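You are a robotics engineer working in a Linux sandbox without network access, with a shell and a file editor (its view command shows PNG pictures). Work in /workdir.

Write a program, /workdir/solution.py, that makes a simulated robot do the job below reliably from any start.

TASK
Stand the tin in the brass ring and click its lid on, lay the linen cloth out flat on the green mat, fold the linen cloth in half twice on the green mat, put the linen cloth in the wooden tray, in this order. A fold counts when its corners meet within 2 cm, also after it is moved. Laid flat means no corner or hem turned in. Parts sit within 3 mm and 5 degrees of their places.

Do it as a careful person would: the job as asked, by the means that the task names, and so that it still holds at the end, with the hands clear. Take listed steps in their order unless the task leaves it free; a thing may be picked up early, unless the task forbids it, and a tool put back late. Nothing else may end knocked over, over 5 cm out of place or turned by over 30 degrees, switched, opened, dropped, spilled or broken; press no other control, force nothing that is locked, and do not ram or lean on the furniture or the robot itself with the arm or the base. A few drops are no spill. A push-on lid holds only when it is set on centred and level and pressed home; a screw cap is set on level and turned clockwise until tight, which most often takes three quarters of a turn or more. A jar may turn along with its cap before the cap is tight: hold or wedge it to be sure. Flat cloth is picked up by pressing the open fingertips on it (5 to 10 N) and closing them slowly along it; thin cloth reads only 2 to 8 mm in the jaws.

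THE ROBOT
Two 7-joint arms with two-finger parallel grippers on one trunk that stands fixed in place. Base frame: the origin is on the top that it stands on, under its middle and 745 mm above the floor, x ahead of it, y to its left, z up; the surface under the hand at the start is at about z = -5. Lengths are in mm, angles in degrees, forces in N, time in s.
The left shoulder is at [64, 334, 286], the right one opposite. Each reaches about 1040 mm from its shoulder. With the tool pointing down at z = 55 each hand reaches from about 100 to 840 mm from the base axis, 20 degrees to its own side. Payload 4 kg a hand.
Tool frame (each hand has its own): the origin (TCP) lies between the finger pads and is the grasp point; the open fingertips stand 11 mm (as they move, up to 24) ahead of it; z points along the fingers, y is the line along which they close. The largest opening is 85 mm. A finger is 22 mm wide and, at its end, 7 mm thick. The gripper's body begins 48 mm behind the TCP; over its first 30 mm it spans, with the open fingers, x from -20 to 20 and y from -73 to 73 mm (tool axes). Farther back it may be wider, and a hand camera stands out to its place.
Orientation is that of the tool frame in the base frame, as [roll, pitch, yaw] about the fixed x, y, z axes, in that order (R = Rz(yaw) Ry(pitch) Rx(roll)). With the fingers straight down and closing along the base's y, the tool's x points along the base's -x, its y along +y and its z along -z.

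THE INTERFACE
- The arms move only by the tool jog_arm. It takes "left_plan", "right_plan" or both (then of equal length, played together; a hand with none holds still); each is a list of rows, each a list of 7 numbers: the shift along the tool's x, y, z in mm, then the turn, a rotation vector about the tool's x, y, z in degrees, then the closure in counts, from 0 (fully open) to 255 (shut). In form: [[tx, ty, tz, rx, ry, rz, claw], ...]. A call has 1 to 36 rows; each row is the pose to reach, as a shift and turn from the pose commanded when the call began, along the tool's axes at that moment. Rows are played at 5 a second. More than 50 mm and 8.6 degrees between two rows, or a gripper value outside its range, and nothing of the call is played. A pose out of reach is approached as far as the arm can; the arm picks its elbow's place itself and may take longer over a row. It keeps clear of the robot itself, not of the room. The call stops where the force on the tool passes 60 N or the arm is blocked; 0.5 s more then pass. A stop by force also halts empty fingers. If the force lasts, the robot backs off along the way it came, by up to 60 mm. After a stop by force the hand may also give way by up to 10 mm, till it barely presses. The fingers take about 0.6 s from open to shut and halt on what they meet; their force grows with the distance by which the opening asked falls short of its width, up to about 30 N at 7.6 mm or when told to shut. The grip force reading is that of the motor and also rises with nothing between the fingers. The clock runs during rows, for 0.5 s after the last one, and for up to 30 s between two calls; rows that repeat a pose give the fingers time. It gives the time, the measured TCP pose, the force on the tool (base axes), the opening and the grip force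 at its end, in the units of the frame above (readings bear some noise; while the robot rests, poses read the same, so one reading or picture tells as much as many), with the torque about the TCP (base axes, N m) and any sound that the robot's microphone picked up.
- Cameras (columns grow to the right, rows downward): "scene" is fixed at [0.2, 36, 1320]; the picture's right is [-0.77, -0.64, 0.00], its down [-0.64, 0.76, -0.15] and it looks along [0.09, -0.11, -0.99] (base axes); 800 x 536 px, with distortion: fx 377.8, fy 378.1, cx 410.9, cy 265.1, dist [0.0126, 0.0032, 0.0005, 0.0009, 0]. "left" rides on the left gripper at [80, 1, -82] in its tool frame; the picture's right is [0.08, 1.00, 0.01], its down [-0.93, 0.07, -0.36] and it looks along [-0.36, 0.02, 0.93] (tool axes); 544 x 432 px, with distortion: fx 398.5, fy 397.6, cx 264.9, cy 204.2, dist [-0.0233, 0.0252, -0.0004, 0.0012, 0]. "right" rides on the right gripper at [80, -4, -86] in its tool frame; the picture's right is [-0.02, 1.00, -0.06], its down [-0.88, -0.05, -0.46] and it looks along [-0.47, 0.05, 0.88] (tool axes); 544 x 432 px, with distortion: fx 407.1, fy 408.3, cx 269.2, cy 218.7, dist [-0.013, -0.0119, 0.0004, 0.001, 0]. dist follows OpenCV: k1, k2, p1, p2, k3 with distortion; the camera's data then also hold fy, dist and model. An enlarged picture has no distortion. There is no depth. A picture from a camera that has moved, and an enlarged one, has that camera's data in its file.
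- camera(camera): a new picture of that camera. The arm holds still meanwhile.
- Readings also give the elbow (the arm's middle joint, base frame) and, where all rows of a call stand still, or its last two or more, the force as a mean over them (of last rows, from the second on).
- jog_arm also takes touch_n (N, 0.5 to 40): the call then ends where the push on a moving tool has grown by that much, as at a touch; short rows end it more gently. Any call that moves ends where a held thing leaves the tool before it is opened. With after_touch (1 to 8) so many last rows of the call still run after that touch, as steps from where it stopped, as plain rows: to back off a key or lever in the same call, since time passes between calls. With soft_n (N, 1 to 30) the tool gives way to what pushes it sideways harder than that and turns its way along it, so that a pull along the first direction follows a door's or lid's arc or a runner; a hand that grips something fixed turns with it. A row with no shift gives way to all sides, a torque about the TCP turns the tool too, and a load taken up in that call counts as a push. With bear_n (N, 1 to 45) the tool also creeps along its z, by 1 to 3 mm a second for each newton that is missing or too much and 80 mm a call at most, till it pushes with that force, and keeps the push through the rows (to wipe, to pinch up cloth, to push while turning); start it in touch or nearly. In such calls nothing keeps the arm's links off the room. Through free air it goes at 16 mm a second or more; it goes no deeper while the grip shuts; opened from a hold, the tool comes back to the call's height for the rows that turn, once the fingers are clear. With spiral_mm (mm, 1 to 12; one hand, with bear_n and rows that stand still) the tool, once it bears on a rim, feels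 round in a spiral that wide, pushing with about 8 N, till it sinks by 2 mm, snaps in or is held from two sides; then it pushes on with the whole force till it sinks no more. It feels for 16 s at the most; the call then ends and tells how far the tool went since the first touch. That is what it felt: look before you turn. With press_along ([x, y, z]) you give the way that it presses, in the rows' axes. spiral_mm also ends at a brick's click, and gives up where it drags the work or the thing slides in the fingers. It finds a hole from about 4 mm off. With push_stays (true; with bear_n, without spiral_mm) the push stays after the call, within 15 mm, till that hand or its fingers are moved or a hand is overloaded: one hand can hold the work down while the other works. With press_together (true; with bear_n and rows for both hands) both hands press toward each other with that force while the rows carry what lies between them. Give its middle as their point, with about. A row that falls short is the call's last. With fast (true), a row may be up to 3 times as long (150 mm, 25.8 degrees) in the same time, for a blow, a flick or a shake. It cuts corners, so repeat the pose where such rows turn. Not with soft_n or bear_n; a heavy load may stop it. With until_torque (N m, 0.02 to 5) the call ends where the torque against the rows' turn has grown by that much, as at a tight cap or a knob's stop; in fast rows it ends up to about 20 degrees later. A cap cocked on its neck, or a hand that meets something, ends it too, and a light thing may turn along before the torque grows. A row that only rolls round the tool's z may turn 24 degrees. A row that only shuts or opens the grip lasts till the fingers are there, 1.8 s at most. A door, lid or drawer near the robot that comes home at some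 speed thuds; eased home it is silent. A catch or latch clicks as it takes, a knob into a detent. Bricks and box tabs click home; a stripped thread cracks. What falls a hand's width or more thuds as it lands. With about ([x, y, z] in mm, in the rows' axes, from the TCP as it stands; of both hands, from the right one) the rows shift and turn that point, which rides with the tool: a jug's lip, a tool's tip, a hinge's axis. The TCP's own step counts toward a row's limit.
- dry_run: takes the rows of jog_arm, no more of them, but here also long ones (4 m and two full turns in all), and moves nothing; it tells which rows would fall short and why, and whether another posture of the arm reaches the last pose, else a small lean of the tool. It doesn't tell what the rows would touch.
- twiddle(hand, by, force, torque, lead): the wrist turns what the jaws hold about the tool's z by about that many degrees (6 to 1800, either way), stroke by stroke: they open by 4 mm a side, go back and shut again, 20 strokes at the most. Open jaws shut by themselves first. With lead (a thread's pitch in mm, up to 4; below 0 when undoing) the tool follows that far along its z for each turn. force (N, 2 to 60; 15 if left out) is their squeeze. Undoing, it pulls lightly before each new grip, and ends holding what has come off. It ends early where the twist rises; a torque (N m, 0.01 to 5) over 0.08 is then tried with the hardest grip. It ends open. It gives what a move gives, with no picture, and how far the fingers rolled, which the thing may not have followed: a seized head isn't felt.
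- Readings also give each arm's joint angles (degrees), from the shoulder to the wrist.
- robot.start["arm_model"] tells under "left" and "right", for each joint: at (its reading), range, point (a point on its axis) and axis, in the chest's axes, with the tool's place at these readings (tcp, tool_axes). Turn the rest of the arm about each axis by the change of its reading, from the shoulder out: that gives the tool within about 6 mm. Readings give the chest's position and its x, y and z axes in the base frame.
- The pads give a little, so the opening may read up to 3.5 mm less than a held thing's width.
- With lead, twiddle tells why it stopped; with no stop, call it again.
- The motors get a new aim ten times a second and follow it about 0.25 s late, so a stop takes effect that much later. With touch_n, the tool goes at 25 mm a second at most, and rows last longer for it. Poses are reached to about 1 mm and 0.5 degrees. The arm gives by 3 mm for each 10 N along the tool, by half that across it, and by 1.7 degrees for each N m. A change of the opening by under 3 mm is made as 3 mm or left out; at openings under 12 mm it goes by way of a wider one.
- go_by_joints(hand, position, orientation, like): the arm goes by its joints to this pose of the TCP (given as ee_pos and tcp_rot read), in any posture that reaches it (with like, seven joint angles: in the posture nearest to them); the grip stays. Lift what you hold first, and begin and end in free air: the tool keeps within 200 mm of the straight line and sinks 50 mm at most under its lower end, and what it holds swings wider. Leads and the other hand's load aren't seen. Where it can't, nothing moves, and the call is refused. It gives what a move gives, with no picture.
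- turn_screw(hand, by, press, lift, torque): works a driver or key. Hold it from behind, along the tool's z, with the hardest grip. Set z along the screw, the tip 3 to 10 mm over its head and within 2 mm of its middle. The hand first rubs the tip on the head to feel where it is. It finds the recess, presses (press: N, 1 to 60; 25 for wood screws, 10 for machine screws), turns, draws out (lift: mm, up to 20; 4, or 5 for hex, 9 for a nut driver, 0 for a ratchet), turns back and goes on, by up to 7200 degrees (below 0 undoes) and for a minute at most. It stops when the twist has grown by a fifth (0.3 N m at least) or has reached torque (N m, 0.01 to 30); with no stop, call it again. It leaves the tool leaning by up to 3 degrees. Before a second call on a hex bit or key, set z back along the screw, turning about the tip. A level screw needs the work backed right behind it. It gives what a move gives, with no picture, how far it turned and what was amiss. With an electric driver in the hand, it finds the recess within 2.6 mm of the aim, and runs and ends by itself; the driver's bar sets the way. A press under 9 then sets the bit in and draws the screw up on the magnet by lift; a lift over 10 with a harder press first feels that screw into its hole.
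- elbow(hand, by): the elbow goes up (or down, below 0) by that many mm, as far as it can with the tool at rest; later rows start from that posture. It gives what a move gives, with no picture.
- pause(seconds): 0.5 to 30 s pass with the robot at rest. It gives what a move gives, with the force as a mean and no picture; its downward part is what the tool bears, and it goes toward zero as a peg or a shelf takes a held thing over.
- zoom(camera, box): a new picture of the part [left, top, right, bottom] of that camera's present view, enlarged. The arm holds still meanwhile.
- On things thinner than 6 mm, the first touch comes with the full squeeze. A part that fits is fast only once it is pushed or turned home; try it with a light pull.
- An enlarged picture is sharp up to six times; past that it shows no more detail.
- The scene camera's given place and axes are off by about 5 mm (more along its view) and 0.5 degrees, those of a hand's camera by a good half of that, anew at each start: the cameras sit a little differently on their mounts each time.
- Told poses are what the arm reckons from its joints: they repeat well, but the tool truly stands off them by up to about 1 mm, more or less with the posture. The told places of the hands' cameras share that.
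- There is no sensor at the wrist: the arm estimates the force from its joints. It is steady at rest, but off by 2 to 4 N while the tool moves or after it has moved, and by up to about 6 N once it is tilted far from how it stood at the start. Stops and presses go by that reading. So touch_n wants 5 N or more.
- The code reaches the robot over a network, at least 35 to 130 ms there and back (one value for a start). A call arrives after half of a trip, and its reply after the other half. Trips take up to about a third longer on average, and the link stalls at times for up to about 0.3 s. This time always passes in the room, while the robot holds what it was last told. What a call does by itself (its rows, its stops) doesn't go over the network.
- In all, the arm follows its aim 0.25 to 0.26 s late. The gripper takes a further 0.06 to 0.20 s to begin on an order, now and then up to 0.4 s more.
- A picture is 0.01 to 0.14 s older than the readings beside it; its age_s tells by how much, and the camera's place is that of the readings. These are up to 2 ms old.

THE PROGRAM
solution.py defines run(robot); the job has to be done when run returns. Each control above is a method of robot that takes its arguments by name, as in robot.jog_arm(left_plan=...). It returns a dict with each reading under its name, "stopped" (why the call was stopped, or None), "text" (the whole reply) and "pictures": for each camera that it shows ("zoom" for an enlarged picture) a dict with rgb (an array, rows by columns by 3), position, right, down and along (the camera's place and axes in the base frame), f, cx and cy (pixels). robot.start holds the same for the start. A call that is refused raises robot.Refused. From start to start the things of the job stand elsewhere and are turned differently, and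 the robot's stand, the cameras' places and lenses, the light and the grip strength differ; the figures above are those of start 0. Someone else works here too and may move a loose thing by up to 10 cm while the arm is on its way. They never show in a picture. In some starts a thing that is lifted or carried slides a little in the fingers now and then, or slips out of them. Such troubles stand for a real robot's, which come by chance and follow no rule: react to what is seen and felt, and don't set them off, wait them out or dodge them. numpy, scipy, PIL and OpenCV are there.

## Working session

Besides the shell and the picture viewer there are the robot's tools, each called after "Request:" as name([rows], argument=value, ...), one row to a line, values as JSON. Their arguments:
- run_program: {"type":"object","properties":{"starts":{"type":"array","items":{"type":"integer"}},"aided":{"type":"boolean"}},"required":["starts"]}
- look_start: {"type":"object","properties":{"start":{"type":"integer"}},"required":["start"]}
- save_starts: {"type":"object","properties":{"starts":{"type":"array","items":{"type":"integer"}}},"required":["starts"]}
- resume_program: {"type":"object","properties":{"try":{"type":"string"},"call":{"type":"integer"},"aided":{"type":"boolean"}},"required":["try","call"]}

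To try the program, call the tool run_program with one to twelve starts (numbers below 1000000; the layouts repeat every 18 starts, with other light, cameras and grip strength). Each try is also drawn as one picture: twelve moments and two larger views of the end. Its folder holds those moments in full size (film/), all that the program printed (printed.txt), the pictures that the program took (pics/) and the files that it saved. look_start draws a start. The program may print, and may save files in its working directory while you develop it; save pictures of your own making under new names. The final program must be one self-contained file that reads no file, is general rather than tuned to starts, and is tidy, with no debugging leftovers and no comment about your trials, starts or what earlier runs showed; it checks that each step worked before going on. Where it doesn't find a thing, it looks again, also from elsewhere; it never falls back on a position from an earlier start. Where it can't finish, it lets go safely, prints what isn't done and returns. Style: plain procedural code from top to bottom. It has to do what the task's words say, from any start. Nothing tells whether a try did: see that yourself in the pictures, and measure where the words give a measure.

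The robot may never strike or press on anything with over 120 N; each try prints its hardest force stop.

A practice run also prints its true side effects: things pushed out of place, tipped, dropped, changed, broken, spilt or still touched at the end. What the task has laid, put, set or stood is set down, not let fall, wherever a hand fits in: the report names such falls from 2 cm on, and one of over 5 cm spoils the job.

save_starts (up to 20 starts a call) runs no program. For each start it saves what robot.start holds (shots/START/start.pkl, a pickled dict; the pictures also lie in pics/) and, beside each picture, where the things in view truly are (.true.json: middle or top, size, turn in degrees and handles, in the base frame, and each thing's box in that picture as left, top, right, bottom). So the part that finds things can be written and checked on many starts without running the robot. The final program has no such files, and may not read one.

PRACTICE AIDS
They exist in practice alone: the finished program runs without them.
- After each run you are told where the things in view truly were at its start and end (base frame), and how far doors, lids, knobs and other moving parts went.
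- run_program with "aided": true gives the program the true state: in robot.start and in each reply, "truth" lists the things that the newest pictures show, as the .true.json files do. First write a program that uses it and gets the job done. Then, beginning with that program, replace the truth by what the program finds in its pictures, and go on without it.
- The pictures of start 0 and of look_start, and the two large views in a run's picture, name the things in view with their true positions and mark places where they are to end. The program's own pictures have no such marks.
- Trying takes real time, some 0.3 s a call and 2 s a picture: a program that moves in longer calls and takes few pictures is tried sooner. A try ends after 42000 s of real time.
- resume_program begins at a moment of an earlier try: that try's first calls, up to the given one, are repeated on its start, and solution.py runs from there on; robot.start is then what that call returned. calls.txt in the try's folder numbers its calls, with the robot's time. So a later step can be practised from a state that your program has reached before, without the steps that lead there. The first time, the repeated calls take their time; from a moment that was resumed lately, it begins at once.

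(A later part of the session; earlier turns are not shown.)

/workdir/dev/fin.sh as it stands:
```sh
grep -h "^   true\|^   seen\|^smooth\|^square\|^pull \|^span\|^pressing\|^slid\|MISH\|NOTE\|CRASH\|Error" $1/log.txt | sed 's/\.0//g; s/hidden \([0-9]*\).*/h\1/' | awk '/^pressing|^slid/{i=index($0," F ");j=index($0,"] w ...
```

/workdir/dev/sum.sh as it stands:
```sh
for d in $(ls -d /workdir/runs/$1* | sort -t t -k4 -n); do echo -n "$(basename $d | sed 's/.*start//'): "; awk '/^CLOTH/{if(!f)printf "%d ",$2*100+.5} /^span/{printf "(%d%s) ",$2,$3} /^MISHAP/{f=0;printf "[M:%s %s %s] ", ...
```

```bash
cd /workdir/dev && sed -i 's/s\/\\.0\/\/g;/s\/\\.0\\b\/\/g; s\/{ unreachable }\/!\/g; s\/heights \/h\/g;/' sum.sh && sh sum.sh 090
```

```text
202: tin spiral lid  25 F 45 (254g) 71 (309O) 80 PB 96 s95 s94 s95 s! {h[3.1 12.8] [2 4]} (305I) 99 q99 {h[12.8 3.1] [5 2]} {kinked} (301I) 91 s91 PB 93 s94 s! s94 s95 q94 {h[13.6 4.4] [7 1]} (308O) 81 PB 99 q99 {h[12.3 4] [6 0]} {kinked} (307O) 84 PB 99 {h[9.3 2.2] [3 0]} 11 FOLD1 {[0 2] w3 b2 G11} FOLD2 {[2 -1 -3 4] w3 b5 G19} {stripes [25.5 54.5 83.8] [12 12 10]} {stands 4.92 G19} {[-1 1] w3 b5 G20} TRAY {[-6 -1 3 -3] w13 b6 G19} [M:folded cloth's meet] 26 F [M:fingers got cloth] 26 F 44 (390g) 51 (295O) 78 PB 86 (295I) 95 s95 s95 s95 s96 s95 s95 {h[7 4.4] [0 2]} (312I) 96 s97 {h[4.4 7] [2 0]} 12 FOLD1 {[-7 -5] w5 b4 G6} FOLD2 REF {[10 -3 -5 1] w3 b6 G15} [M:folded cloth's meet] 25 (141g) 77 (376g) 46 (266g) 51 (202g) 62 (287I) 91 s92 PB 93 s94 s93 s93 s93 s93 s! s93 q94 q95 {h[10.2 11] [0 12]} {kinked} (309I) 96 {h[9.6 14.5] [4 12]} {kinked} (311O) 81 PB 98 q98 {h[9.2 3.1] [2 1]} 11 FOLD1 {[1 0] w4 b3 G17} FOLD2 {[-2 3 1 4] w2 b5 G15} {stripes [26.4 55.7 85.4] [0 0 0]} {stands 9.53 G15} {[1 -0] w2 b3 G15} TRAY {[-0 1 -2 -5] w2 b3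 G11} {stripes [25.1 55 84.6] [2 3 2]} {stands 5.72 G11} t=3139 rt=4547
210: tin spiral lid  28 F 35 SH 32 (246g) 35 (370g) 57 (278O) 64 (285I) 88 sREF 90 s! s! s90 sREF OOR OOR OOR OOR 87 (302O) 75 PB 93 s! s93 s! s93 s! s93 q94 {h[13.1 3.5] [6 1]} (309I) 96 s! s94 s! s95 q97 q97 {h[2.6 15.4] [1 5]} {kinked} (308O) 81 PB 96 s97 s97 q98 {h[8.8 7] [9 1]} 10 FOLD1 {[2 1] w8 b8 G22} [M:folded cloth's meet] 50 PI 49 SH 36 (315g) 69 (271g) 76 (305O) 78 PB 96 s93 s92 s93 s! s93 s! s! q94 q97 q96 {h[5.3 3.9] [1 2]} 12 FOLD1 {[-5 -0] w4 b1 G18} FOLD2 {[5 2 3 6] w5 b6 G15} {stripes [21.9 50.8 79.1] [1 5 6]} {stands 2.76 G15} {[2 9] w4 b5 G16} TRAY {[-1 2 -1 4] w4 b4 G13} {stripes [23.2 52 80.4] [0 3 4]} {stands 1.9 G13} t=1981 rt=2833
211: tin spiral lid  26 F 29 (277g) 50 (282O) 74 (311I) 99 s99 s99 {h[5.4 10.5] [0 9]} (307I) 99 s100 {h[6.7 9.9] [0 9]} (304g) 87 (270g) 90 (303I) 90 s90 (273g) 91 s! s! s! s! s94 s94 {h[4 10.3] [0 0]} (305O) 80 PB 98 s98 s98 s98 s! s99 s! s99 {h[1.8 10.4] [0 0]} (315I) 97 s! s98 {h[9.9 2.7] [2 0]} (251g) 78 (296O) 74 PB 98 s98 s99 {h[9 9.4] [0 9]} 11 FOLD1 {[1 -1] w3 b3 G9} FOLD2 {[-2 2 1 -6] w7 b4 G10} [M:folded cloth's meet] 25 (162g) 67 (165g) 50 (299g) 36 (285g) 27 (389g) 45 SH 36 (331g) 48 (292g) 77 (287O) 76 PB 97 s98 s! s98 s98 s! s97 s! {h[1.3 9.9] [0 9]} (286I) 97 s96 PB 95 (308I) 97 s96 s! s! s96 s! s97 {h[9.9 7.2] [0 2]} (304O) 78 PB 99 q99 {h[5.4 6.3] [1 5]} (308I) 92 s92 s92 s! s! s90 s90 q87 (310O) 78 PB 98 s! s95 s96 s! q98 q97 s97 {h[6.7 3.1] [1 2]} SLIP [M:move with stopped] 32 (292g) 40 (314g) << RuntimeError('dev time limit')>> <<RuntimeError: dev time limit>> t=3637 rt=5413
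212: tin SLIP tin SLIP tin lid  27 F 35 (363g) 44 [M:fingers got cloth] 44 (245g) 30 (236g) 31 (202g) 32 SH 24 (211g) 32 (219g) 26 (301g) 24 (186g) 20 (346g) 31 SH 22 (252g) 22 (235g) 44 (246g) 68 (247g) 69 (273g) 72 (264g) 75 (259g) 66 (265g) 73 (268g) 58 SH 36 (217g) 66 (243g) 88 s89 s! s89 PI 65 [M:fingers got cloth] 67 [M:fingers got cloth] 79 (308I) 91 s91 s93 s93 s94 q96 {h[7.6 11.1] [0 8]} {kinked} (302I) 95 PB 97 s97 q98 {h[9.8 2.2] [0 0]} {kinked} (304O) 82 PB 99 s99 {h[6.7 6.7] [0 0]} 9 FOLD1 {[-1 2] w3 b4 G11} FOLD2 REF {[3 0 -5 1] w3 b6 G9} {stripes [27.2 53.7 82.1] [2 0 0]} {stands 3.54 G9} {[-5 3] w4 b3 G8} TRAY {[-0 -1 -7 -2] w3 b5 G8} {stripes [25.3 53.7 83.1] [2 0 0]} {stands 2.32 G8} t=2637 rt=4731
213: tin lid spiral  28 F 32 (232g) 46 (227g) 72 (297O) 79 PB 98 s98 s98 s99 q99 {h[2.7 10.2] [2 1]} (301I) 96 s96 s95 s94 s88 s! s88 s! s88 s90 {h[10.8 3.2] [1 2]} (306g) 77 (299O) 81 PB 99 s100 s100 q98 s99 {h[8 12.8] [1 12]} {kinked} (309I) 99 q99 {h[10.2 9.3] [6 1]} 10 FOLD1 {[-0 2] w2 b3 G12} FOLD2 {[2 -5 -1 1] w5 b4 G15} {stripes [30.1 58.7 89] [5 6 5]} {stands -0.11 G15} {[-1 3] w3 b2 G17} {[-1 2] w3 b2 G18} TRAY {[-3 -0 -7 -4] w3 b4 G18} {stripes [34.4 63.6 93] [1 0 0]} {stands -0.64 G18} t=1525 rt=2200
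214: tin lid  25 F 37 (277g) 58 (236g) 78 (302O) 78 PB 97 s! s96 s97 s96 q98 q98 q98 {h[6.3 8.9] [4 0]} (303I) 97 s! s96 s95 PB 97 s96 s! s95 {h[8.9 5.8] [0 4]} (298I) 94 s95 s96 s95 s96 {h[8.5 1.3] [3 1]} 12 FOLD1 {[-4 -5] w6 b2 G9} [M:folded cloth's meet] 48 PI 47 (287g) 35 (307g) 97 s96 {h[8 14.7] [0 8]} {kinked} (296g) 79 (307O) 80 PB 97 s! s97 s97 q98 {h[9.8 4.9] [0 3]} {kinked} (304I) 97 s96 s95 {h[2.7 4.5] [3 3]} 11 FOLD1 {[-4 2] w5 b2 G12} FOLD2 {[3 -5 -0 6] w5 b5 G13} {stripes [18.1 48.1 77.7] [3 5 7]} {stands 5.9 G13} {[2 2] w3 b4 G15} OOR OOR TRAY {[0 -3 1 3] w5 b3 G9} {stripes [20.4 50.2 80] [2 3 4]} {stands 5.54 G9} t=1971 rt=2771
215: tin lid  29 F 31 (219g) 61 [M:fingers got cloth] 61 [M:fingers got cloth] 61 [M:fingers got cloth] 61 [M:fingers got cloth] 61 SH [M:fingers got cloth] 61 [M:fingers got cloth] 61 [M:fingers got cloth] 61 [M:fingers got cloth] 61 [M:fingers got cloth] 61 SH [M:fingers got cloth] 61 [M:fingers got cloth] 61 [M:fingers got cloth] 61 [M:fingers got cloth] 61 [M:fingers got cloth] 61 SH [M:fingers got cloth] 62 [M:fingers got cloth] 62 [M:fingers got cloth] 62 [M:fingers got cloth] 62 [M:fingers got cloth] 62 SH [M:fingers got cloth] 62 [M:fingers got cloth] 62 [M:fingers got cloth] 62 [M:fingers got cloth] 62 [M:fingers got cloth] 62 SH [M:fingers got cloth] 62 [M:fingers got cloth] 62 [M:fingers got cloth] 63 [M:fingers got cloth] 63 [M:fingers got cloth] 64 SH [M:fingers got cloth] 64 [M:fingers got cloth] 64 [M:fingers got cloth] 64 [M:fingers got cloth] 64 [M:fingers got cloth] 64 SH [M:fingers got cloth] 64 [M:fingers got cloth] 64 [M:fingers got cloth] 64 [M:fingers got cloth] 64 [M:fingers got cloth] 64 SH [M:fingers got cloth] 64 [M:fingers got cloth] 64 [M:fingers got cloth] 64 [M:fingers got cloth] 64 [M:fingers got cloth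] 63 SH [M:fingers got cloth] 63 [M:fingers got cloth] 63 [M:fingers got cloth] 63 [M:fingers got cloth] 63 [M:fingers got cloth] 64 SH [M:fingers got cloth] 64 [M:fingers got cloth] 64 [M:fingers got cloth] 64 [M:fingers got cloth] 64 [M:fingers got cloth] 64 SH [M:fingers got cloth] 64 [M:fingers got cloth] 64 [M:fingers got cloth] 64 [M:fingers got cloth] 64 [M:fingers got cloth] 64 SH [M:fingers got cloth] 64 [M:fingers got cloth] 64 [M:fingers got cloth] 64 [M:fingers got cloth] 64 [M:fingers got cloth] 64 SH 36 [M:fingers got cloth] 36 [M:cloth slipped hand] 34 (253g) 30 (294g) 45 (255g) 74 [M:fingers got cloth] 77 [M:fingers got cloth] 77 [M:fingers got cloth] 78 [M:fingers got cloth] 77 [M:fingers got cloth] 77 [M:fingers got cloth] 78 SH [M:fingers got cloth] 78 [M:fingers got cloth] 77 [M:fingers got cloth] 75 (286I) [M:cloth slipped hand] 37 [M:fingers got cloth] 38 SH [M:fingers got cloth] 38 [M:fingers got cloth] 39 (300g) 51 [M:fingers got cloth] 53 [M:fingers got cloth] 53 [M:fingers got cloth] 57 [M:fingers got cloth] 57 [M:fingers got cloth] 58 [M:fingers got cloth] 57 [M:fingers got cloth] 58 SH [M:fingers got cloth] 58 [M:fingers got cloth] 58 [M:fingers got cloth] 58 [M:cloth slipped hand] 40 [M:cloth slipped hand] 41 SH [M:fingers got cloth] 41 [M:fingers got cloth] 44 (306g) 61 [M:fingers got cloth] 61 [M:fingers got cloth] << RuntimeError('dev time limit')>> <<RuntimeError: dev time limit>> t=4323 rt=5400
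216: tin lid  28 F 30 (321g) 57 (312O) 73 (309I) 100 s100 {h[9.2 4.4] [0 0]} {kinked} (311I) 98 {h[6.2 10.1] [2 0]} {kinked} (303O) 82 PB 100 s99 s100 {h[8.8 7.5] [4 0]} 10 FOLD1 {[3 -4] w5 b6 G24} FOLD2 REF {[-3 -4 1 2] w4 b5 G30} {stripes [16.8 45.3 75.3] [24 17 0]} [M:top layer short] 26 (168g) 38 (291g) 36 (310g) 47 (315I) 51 (344g) 62 (270g) 77 (287I) 95 s! s94 s96 s96 s96 s97 q99 {h[15 4] [0 4]} {kinked} (318I) 98 s100 {h[8.4 7] [0 6]} 9 FOLD1 {[-1 -2] w3 b4 G9} FOLD2 {[-5 0 1 5] w2 b5 G16} {stripes [24.7 54.5 84.6] [8 9 10]} {stands 0.62 G16} {[2 -4] w1 b4 G17} TRAY {[2 -1 -4 -2] w3 b3 G14} {stripes [22.5 52.8 82.5] [8 6 6]} {stands -1.8 G14} t=1800 rt=2905
217: tin lid  27 F 32 (198g) 69 (301O) 78 PB 98 s99 s99 PB 100 s99 q99 {h[10.7 2.7] [0 0]} {kinked} (288g) 91 s92 s94 s! s95 s98 s98 q99 {h[3.1 4] [0 0]} 10 FOLD1 {[-2 0] w3 b2 G35} FOLD2 {[2 -9 -0 3] w2 b4 G34} {stripes [27.6 54.1 82.6] [17 12 0]} {stands 0.27 G34} {[1 -2] w2 b3 G36} TRAY {[-5 -1 -3 0] w3 b3 G28} {stripes [23.9 52 81] [13 5 0]} {stands 0.09 G28} t=1087 rt=1468
218: tin lid  25 F 39 (294g) 51 (291O) 78 (297O) 64 PB 97 s97 s97 q100 {h[6.6 10.5] [1 3]} {kinked} (303I) 97 s98 s98 s99 {h[7.9 2.2] [1 1]} 10 FOLD1 {[-1 -1] w3 b4 G9} FOLD2 {[4 3 -2 4] w7 b6 G13} [M:folded cloth's meet] 27 (149g) 66 (305g) 53 (213g) 77 (295O) 78 PB 98 s! s97 s98 s95 s98 q100 {h[10.1 10.6] [1 4]} {kinked} (308I) 98 {h[11.4 7] [1 3]} {kinked} (308O) 83 PB 100 s99 q99 {h[7.9 8.8] [1 9]} 10 FOLD1 {[-5 7] w4 b1 G25} [M:end of edge] 50 PI 50 (304I) 97 s96 s97 {h[9.6 8.4] [1 7]} {kinked} (313I) 98 {h[8.3 6.1] [1 7]} 10 FOLD1 {[-2 -3] w3 b1 G15} FOLD2 {[1 -0 5 4] w2 b4 G14} {stripes [22.9 51.8 80.5] [4 4 4]} {stands 5.76 G14} {[5 2] w2 b4 G14} TRAY {[-27 11 13 2] w10 b10 G53} [M:folded cloth's meet] 26 F 31 (282g) 39 (271g) 39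 (259g) 62 (280I) 74 (278I) 74 (297O) 78 PB 95 s97 s97 {h[7 11] [7 1]} {kinked} (306I) 98 q98 {h[8.3 9.2] [1 6]} {kinked} (310O) 74 PB 89 s88 s88 s87 s89 q89 (307I) 79 (306O) 73 PB 88 s89 s87 s88 s88 q88 (310I) 81 (307O) 73 PB 87 s89 s88 s87 s87 (264g) 87 (307O) 76 PB << RuntimeError('dev time limit')>> <<RuntimeError: dev time limit>> t=3484 rt=5403
219: tin lid  27 F 34 (317g) 36 (271g) 50 (170g) 64 (281g) 75 (308O) 79 PB 97 s! s97 s97 q99 q98 {h[6.3 8.1] [0 3]} 12 FOLD1 {[1 -2] w3 b3 G14} FOLD2 {[5 4 2 3] w5 b7 G17} [M:folded cloth's meet] 25 SLIP [M:move with stopped] 29 (378g) 50 (254g) 62 (306O) 81 PB 95 s95 s96 s95 s! {h[7.6 8.1] [0 5]} 11 FOLD1 {[3 -5] w5 b6 G23} FOLD2 {[4 2 2 2] w3 b5 G21} {stripes [21.9 51.7 80.5] [16 18 17]} [M:top layer short] 26 (159g) 67 (290g) 73 (309O) 76 PB 95 s95 s! s95 s95 s95 q98 {h[7.2 7.2] [0 3]} (308O) 80 PB 100 s! s100 q97 s98 s98 q98 PB 97 q98 {h[8.1 5] [0 3]} (296I) 97 PB 98 s98 s! q99 q99 s98 {h[8.1 4] [0 3]} (301I) 99 s99 s98 {h[5.4 9.9] [4 0]} 11 FOLD1 {[-2 -5] w3 b6 G33} FOLD2 {[3 -2 1 1] w4 b5 G33} {stripes [53.1 79.9 108.5] [0 3 6]} {stands 6.13 G33} {[1 1] w2 b4 G33} [M:all corners jaws] 24 (394g) 23 (202g) 37 (275g) 82 (305O) 73 PB 93 s94 s94 s94 q97 s97 q96 {h[5.4 4.9] [0 15]} (313I) 98 s<< RuntimeError('dev time limit')>> <<RuntimeError: dev time limit>> t=3347 rt=5401
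221: tin lid  27 F 33 (343g) 52 (261g) 63 (304O) 79 PB 99 s99 {h[7.7 10.7] [0 5]} {kinked} (306I) 96 s96 s! s95 s95 s! s! REF {h[9.8 3.6] [0 0]} (314I) 98 PB 99 {h[9.8 3.6] [0 0]} 10 FOLD1 {[-0 -2] w4 b1 G10} FOLD2 {[-3 1 -1 -1] w2 b3 G7} {stripes [21.1 51.3 81] [0 0 0]} {stands 4.9 G7} {[-2 -1] w1 b3 G7} TRAY {[-2 -3 -4 -3] w2 b2 G7} {stripes [21.3 52.3 82.3] [0 0 0]} {stands -0.53 G7} t=996 rt=1400
```

```bash
cd /workdir; ls; ls runs | tail -30; sh dev/sum.sh 090 | head -100
```

```text
__pycache__
dev
out
pics
runs
shots
solution.py
src
src_026
src_045
src_048
src_052
src_053
src_055
src_058
src_063
src_078
src_079
src_087
src_090
start0
083_start185
084_start185
085_start185
086_start185
087_start198
087_start199
087_start200
087_start201
087_start202
087_start203
087_start204
087_start205
087_start206
087_start207
087_start208
087_start209
088_start206
089_start206
090_start202
090_start210
090_start211
090_start212
090_start213
090_start214
090_start215
090_start216
090_start217
090_start218
090_start219
090_start221
202: tin spiral lid  25 F 45 (254g) 71 (309O) 80 PB 96 s95 s94 s95 s! {h[3.1 12.8] [2 4]} (305I) 99 q99 {h[12.8 3.1] [5 2]} {kinked} (301I) 91 s91 PB 93 s94 s! s94 s95 q94 {h[13.6 4.4] [7 1]} (308O) 81 PB 99 q99 {h[12.3 4] [6 0]} {kinked} (307O) 84 PB 99 {h[9.3 2.2] [3 0]} 11 FOLD1 {[0 2] w3 b2 G11} FOLD2 {[2 -1 -3 4] w3 b5 G19} {stripes [25.5 54.5 83.8] [12 12 10]} {stands 4.92 G19} {[-1 1] w3 b5 G20} TRAY {[-6 -1 3 -3] w13 b6 G19} [M:folded cloth's meet] 26 F [M:fingers got cloth] 26 F 44 (390g) 51 (295O) 78 PB 86 (295I) 95 s95 s95 s95 s96 s95 s95 {h[7 4.4] [0 2]} (312I) 96 s97 {h[4.4 7] [2 0]} 12 FOLD1 {[-7 -5] w5 b4 G6} FOLD2 REF {[10 -3 -5 1] w3 b6 G15} [M:folded cloth's meet] 25 (141g) 77 (376g) 46 (266g) 51 (202g) 62 (287I) 91 s92 PB 93 s94 s93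 s93 s93 s93 s! s93 q94 q95 {h[10.2 11] [0 12]} {kinked} (309I) 96 {h[9.6 14.5] [4 12]} {kinked} (311O) 81 PB 98 q98 {h[9.2 3.1] [2 1]} 11 FOLD1 {[1 0] w4 b3 G17} FOLD2 {[-2 3 1 4] w2 b5 G15} {stripes [26.4 55.7 85.4] [0 0 0]} {stands 9.53 G15} {[1 -0] w2 b3 G15} TRAY {[-0 1 -2 -5] w2 b3 G11} {stripes [25.1 55 84.6] [2 3 2]} {stands 5.72 G11} t=3139 rt=4547
210: tin spiral lid  28 F 35 SH 32 (246g) 35 (370g) 57 (278O) 64 (285I) 88 sREF 90 s! s! s90 sREF OOR OOR OOR OOR 87 (302O) 75 PB 93 s! s93 s! s93 s! s93 q94 {h[13.1 3.5] [6 1]} (309I) 96 s! s94 s! s95 q97 q97 {h[2.6 15.4] [1 5]} {kinked} (308O) 81 PB 96 s97 s97 q98 {h[8.8 7] [9 1]} 10 FOLD1 {[2 1] w8 b8 G22} [M:folded cloth's meet] 50 PI 49 SH 36 (315g) 69 (271g) 76 (305O) 78 PB 96 s93 s92 s93 s! s93 s! s! q94 q97 q96 {h[5.3 3.9] [1 2]} 12 FOLD1 {[-5 -0] w4 b1 G18} FOLD2 {[5 2 3 6] w5 b6 G15} {stripes [21.9 50.8 79.1] [1 5 6]} {stands 2.76 G15} {[2 9] w4 b5 G16} TRAY {[-1 2 -1 4] w4 b4 G13} {stripes [23.2 52 80.4] [0 3 4]} {stands 1.9 G13} t=1981 rt=2833
211: tin spiral lid  26 F 29 (277g) 50 (282O) 74 (311I) 99 s99 s99 {h[5.4 10.5] [0 9]} (307I) 99 s100 {h[6.7 9.9] [0 9]} (304g) 87 (270g) 90 (303I) 90 s90 (273g) 91 s! s! s! s! s94 s94 {h[4 10.3] [0 0]} (305O) 80 PB 98 s98 s98 s98 s! s99 s! s99 {h[1.8 10.4] [0 0]} (315I) 97 s! s98 {h[9.9 2.7] [2 0]} (251g) 78 (296O) 74 PB 98 s98 s99 {h[9 9.4] [0 9]} 11 FOLD1 {[1 -1] w3 b3 G9} FOLD2 {[-2 2 1 -6] w7 b4 G10} [M:folded cloth's meet] 25 (162g) 67 (165g) 50 (299g) 36 (285g) 27 (389g) 45 SH 36 (331g) 48 (292g) 77 (287O) 76 PB 97 s98 s! s98 s98 s! s97 s! {h[1.3 9.9] [0 9]} (286I) 97 s96 PB 95 (308I) 97 s96 s! s! s96 s! s97 {h[9.9 7.2] [0 2]} (304O) 78 PB 99 q99 {h[5.4 6.3] [1 5]} (308I) 92 s92 s92 s! s! s90 s90 q87 (310O) 78 PB 98 s! s95 s96 s! q98 q97 s97 {h[6.7 3.1] [1 2]}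 SLIP [M:move with stopped] 32 (292g) 40 (314g) << RuntimeError('dev time limit')>> <<RuntimeError: dev time limit>> t=3637 rt=5413
212: tin SLIP tin SLIP tin lid  27 F 35 (363g) 44 [M:fingers got cloth] 44 (245g) 30 (236g) 31 (202g) 32 SH 24 (211g) 32 (219g) 26 (301g) 24 (186g) 20 (346g) 31 SH 22 (252g) 22 (235g) 44 (246g) 68 (247g) 69 (273g) 72 (264g) 75 (259g) 66 (265g) 73 (268g) 58 SH 36 (217g) 66 (243g) 88 s89 s! s89 PI 65 [M:fingers got cloth] 67 [M:fingers got cloth] 79 (308I) 91 s91 s93 s93 s94 q96 {h[7.6 11.1] [0 8]} {kinked} (302I) 95 PB 97 s97 q98 {h[9.8 2.2] [0 0]} {kinked} (304O) 82 PB 99 s99 {h[6.7 6.7] [0 0]} 9 FOLD1 {[-1 2] w3 b4 G11} FOLD2 REF {[3 0 -5 1] w3 b6 G9} {stripes [27.2 53.7 82.1] [2 0 0]} {stands 3.54 G9} {[-5 3] w4 b3 G8} TRAY {[-0 -1 -7 -2] w3 b5 G8} {stripes [25.3 53.7 83.1] [2 0 0]} {stands 2.32 G8} t=2637 rt=4731
213: tin lid spiral  28 F 32 (232g) 46 (227g) 72 (297O) 79 PB 98 s98 s98 s99 q99 {h[2.7 10.2] [2 1]} (301I) 96 s96 s95 s94 s88 s! s88 s! s88 s90 {h[10.8 3.2] [1 2]} (306g) 77 (299O) 81 PB 99 s100 s100 q98 s99 {h[8 12.8] [1 12]} {kinked} (309I) 99 q99 {h[10.2 9.3] [6 1]} 10 FOLD1 {[-0 2] w2 b3 G12} FOLD2 {[2 -5 -1 1] w5 b4 G15} {stripes [30.1 58.7 89] [5 6 5]} {stands -0.11 G15} {[-1 3] w3 b2 G17} {[-1 2] w3 b2 G18} TRAY {[-3 -0 -7 -4] w3 b4 G18} {stripes [34.4 63.6 93] [1 0 0]} {stands -0.64 G18} t=1525 rt=2200
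214: tin lid  25 F 37 (277g) 58 (236g) 78 (302O) 78 PB 97 s! s96 s97 s96 q98 q98 q98 {h[6.3 8.9] [4 0]} (303I) 97 s! s96 s95 PB 97 s96 s! s95 {h[8.9 5.8] [0 4]} (298I) 94 s95 s96 s95 s96 {h[8.5 1.3] [3 1]} 12 FOLD1 {[-4 -5] w6 b2 G9} [M:folded cloth's meet] 48 PI 47 (287g) 35 (307g) 97 s96 {h[8 14.7] [0 8]} {kinked} (296g) 79 (307O) 80 PB 97 s! s97 s97 q98 {h[9.8 4.9] [0 3]} {kinked} (304I) 97 s96 s95 {h[2.7 4.5] [3 3]} 11 FOLD1 {[-4 2] w5 b2 G12} FOLD2 {[3 -5 -0 6] w5 b5 G13} {stripes [18.1 48.1 77.7] [3 5 7]} {stands 5.9 G13} {[2 2] w3 b4 G15} OOR OOR TRAY {[0 -3 1 3] w5 b3 G9} {stripes [20.4 50.2 80] [2 3 4]} {stands 5.54 G9} t=1971 rt=2771
215: tin lid  29 F 31 (219g) 61 [M:fingers got cloth] 61 [M:fingers got cloth] 61 [M:fingers got cloth] 61 [M:fingers got cloth] 61 SH [M:fingers got cloth] 61 [M:fingers got cloth] 61 [M:fingers got cloth] 61 [M:fingers got cloth] 61 [M:fingers got cloth] 61 SH [M:fingers got cloth] 61 [M:fingers got cloth] 61 [M:fingers got cloth] 61 [M:fingers got cloth] 61 [M:fingers got cloth] 61 SH [M:fingers got cloth] 62 [M:fingers got cloth] 62 [M:fingers got cloth] 62 [M:fingers got cloth] 62 [M:fingers got cloth] 62 SH [M:fingers got cloth] 62 [M:fingers got cloth] 62 [M:fingers got cloth] 62 [M:fingers got cloth] 62 [M:fingers got cloth] 62 SH [M:fingers got cloth] 62 [M:fingers got cloth] 62 [M:fingers got cloth] 63 [M:fingers got cloth] 63 [M:fingers got cloth] 64 SH [M:fingers got cloth] 64 [M:fingers got cloth] 64 [M:fingers got cloth] 64 [M:fingers got cloth] 64 [M:fingers got cloth] 64 SH [M:fingers got cloth] 64 [M:fingers got cloth] 64 [M:fingers got cloth] 64 [M:fingers got cloth] 64 [M:fingers got cloth] 64 SH [M:fingers got cloth] 64 [M:fingers got cloth] 64 [M:fingers got cloth] 64 [M:fingers got cloth] 64 [M:fingers got cloth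] 63 SH [M:fingers got cloth] 63 [M:fingers got cloth] 63 [M:fingers got cloth] 63 [M:fingers got cloth] 63 [M:fingers got cloth] 64 SH [M:fingers got cloth] 64 [M:fingers got cloth] 64 [M:fingers got cloth] 64 [M:fingers got cloth] 64 [M:fingers got cloth] 64 SH [M:fingers got cloth] 64 [M:fingers got cloth] 64 [M:fingers got cloth] 64 [M:fingers got cloth] 64 [M:fingers got cloth] 64 SH [M:fingers got cloth] 64 [M:fingers got cloth] 64 [M:fingers got cloth] 64 [M:fingers got cloth] 64 [M:fingers got cloth] 64 SH 36 [M:fingers got cloth] 36 [M:cloth slipped hand] 34 (253g) 30 (294g) 45 (255g) 74 [M:fingers got cloth] 77 [M:fingers got cloth] 77 [M:fingers got cloth] 78 [M:fingers got cloth] 77 [M:fingers got cloth] 77 [M:fingers got cloth] 78 SH [M:fingers got cloth] 78 [M:fingers got cloth] 77 [M:fingers got cloth] 75 (286I) [M:cloth slipped hand] 37 [M:fingers got cloth] 38 SH [M:fingers got cloth] 38 [M:fingers got cloth] 39 (300g) 51 [M:fingers got cloth] 53 [M:fingers got cloth] 53 [M:fingers got cloth] 57 [M:fingers got cloth] 57 [M:fingers got cloth] 58 [M:fingers got cloth] 57 [M:fingers got cloth] 58 SH [M:fingers got cloth] 58 [M:fingers got cloth] 58 [M:fingers got cloth] 58 [M:cloth slipped hand] 40 [M:cloth slipped hand] 41 SH [M:fingers got cloth] 41 [M:fingers got cloth] 44 (306g) 61 [M:fingers got cloth] 61 [M:fingers got cloth] << RuntimeError('dev time limit')>> <<RuntimeError: dev time limit>> t=4323 rt=5400
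216: tin lid  28 F 30 (321g) 57 (312O) 73 (309I) 100 s100 {h[9.2 4.4] [0 0]} {kinked} (311I) 98 {h[6.2 10.1] [2 0]} {kinked} (303O) 82 PB 100 s99 s100 {h[8.8 7.5] [4 0]} 10 FOLD1 {[3 -4] w5 b6 G24} FOLD2 REF {[-3 -4 1 2] w4 b5 G30} {stripes [16.8 45.3 75.3] [24 17 0]} [M:top layer short] 26 (168g) 38 (291g) 36 (310g) 47 (315I) 51 (344g) 62 (270g) 77 (287I) 95 s! s94 s96 s96 s96 s97 q99 {h[15 4] [0 4]} {kinked} (318I) 98 s100 {h[8.4 7] [0 6]} 9 FOLD1 {[-1 -2] w3 b4 G9} FOLD2 {[-5 0 1 5] w2 b5 G16} {stripes [24.7 54.5 84.6] [8 9 10]} {stands 0.62 G16} {[2 -4] w1 b4 G17} TRAY {[2 -1 -4 -2] w3 b3 G14} {stripes [22.5 52.8 82.5] [8 6 6]} {stands -1.8 G14} t=1800 rt=2905
217: tin lid  27 F 32 (198g) 69 (301O) 78 PB 98 s99 s99 PB 100 s99 q99 {h[10.7 2.7] [0 0]} {kinked} (288g) 91 s92 s94 s! s95 s98 s98 q99 {h[3.1 4] [0 0]} 10 FOLD1 {[-2 0] w3 b2 G35} FOLD2 {[2 -9 -0 3] w2 b4 G34} {stripes [27.6 54.1 82.6] [17 12 0]} {stands 0.27 G34} {[1 -2] w2 b3 G36} TRAY {[-5 -1 -3 0] w3 b3 G28} {stripes [23.9 52 81] [13 5 0]} {stands 0.09 G28} t=1087 rt=1468
218: tin lid  25 F 39 (294g) 51 (291O) 78 (297O) 64 PB 97 s97 s97 q100 {h[6.6 10.5] [1 3]} {kinked} (303I) 97 s98 s98 s99 {h[7.9 2.2] [1 1]} 10 FOLD1 {[-1 -1] w3 b4 G9} FOLD2 {[4 3 -2 4] w7 b6 G13} [M:folded cloth's meet] 27 (149g) 66 (305g) 53 (213g) 77 (295O) 78 PB 98 s! s97 s98 s95 s98 q100 {h[10.1 10.6] [1 4]} {kinked} (308I) 98 {h[11.4 7] [1 3]} {kinked} (308O) 83 PB 100 s99 q99 {h[7.9 8.8] [1 9]} 10 FOLD1 {[-5 7] w4 b1 G25} [M:end of edge] 50 PI 50 (304I) 97 s96 s97 {h[9.6 8.4] [1 7]} {kinked} (313I) 98 {h[8.3 6.1] [1 7]} 10 FOLD1 {[-2 -3] w3 b1 G15} FOLD2 {[1 -0 5 4] w2 b4 G14} {stripes [22.9 51.8 80.5] [4 4 4]} {stands 5.76 G14} {[5 2] w2 b4 G14} TRAY {[-27 11 13 2] w10 b10 G53} [M:folded cloth's meet] 26 F 31 (282g) 39 (271g) 39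 (259g) 62 (280I) 74 (278I) 74 (297O) 78 PB 95 s97 s97 {h[7 11] [7 1]} {kinked} (306I) 98 q98 {h[8.3 9.2] [1 6]} {kinked} (310O) 74 PB 89 s88 s88 s87 s89 q89 (307I) 79 (306O) 73 PB 88 s89 s87 s88 s88 q88 (310I) 81 (307O) 73 PB 87 s89 s88 s87 s87 (264g) 87 (307O) 76 PB << RuntimeError('dev time limit')>> <<RuntimeError: dev time limit>> t=3484 rt=5403
219: tin lid  27 F 34 (317g) 36 (271g) 50 (170g) 64 (281g) 75 (308O) 79 PB 97 s! s97 s97 q99 q98 {h[6.3 8.1] [0 3]} 12 FOLD1 {[1 -2] w3 b3 G14} FOLD2 {[5 4 2 3] w5 b7 G17} [M:folded cloth's meet] 25 SLIP [M:move with stopped] 29 (378g) 50 (254g) 62 (306O) 81 PB 95 s95 s96 s95 s! {h[7.6 8.1] [0 5]} 11 FOLD1 {[3 -5] w5 b6 G23} FOLD2 {[4 2 2 2] w3 b5 G21} {stripes [21.9 51.7 80.5] [16 18 17]} [M:top layer short] 26 (159g) 67 (290g) 73 (309O) 76 PB 95 s95 s! s95 s95 s95 q98 {h[7.2 7.2] [0 3]} (308O) 80 PB 100 s! s100 q97 s98 s98 q98 PB 97 q98 {h[8.1 5] [0 3]} (296I) 97 PB 98 s98 s! q99 q99 s98 {h[8.1 4] [0 3]} (301I) 99 s99 s98 {h[5.4 9.9] [4 0]} 11 FOLD1 {[-2 -5] w3 b6 G33} FOLD2 {[3 -2 1 1] w4 b5 G33} {stripes [53.1 79.9 108.5] [0 3 6]} {stands 6.13 G33} {[1 1] w2 b4 G33} [M:all corners jaws] 24 (394g) 23 (202g) 37 (275g) 82 (305O) 73 PB 93 s94 s94 s94 q97 s97 q96 {h[5.4 4.9] [0 15]} (313I) 98 s<< RuntimeError('dev time limit')>> <<RuntimeError: dev time limit>> t=3347 rt=5401
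221: tin lid  27 F 33 (343g) 52 (261g) 63 (304O) 79 PB 99 s99 {h[7.7 10.7] [0 5]} {kinked} (306I) 96 s96 s! s95 s95 s! s! REF {h[9.8 3.6] [0 0]} (314I) 98 PB 99 {h[9.8 3.6] [0 0]} 10 FOLD1 {[-0 -2] w4 b1 G10} FOLD2 {[-3 1 -1 -1] w2 b3 G7} {stripes [21.1 51.3 81] [0 0 0]} {stands 4.9 G7} {[-2 -1] w1 b3 G7} TRAY {[-2 -3 -4 -3] w2 b2 G7} {stripes [21.3 52.3 82.3] [0 0 0]} {stands -0.53 G7} t=996 rt=1400
```

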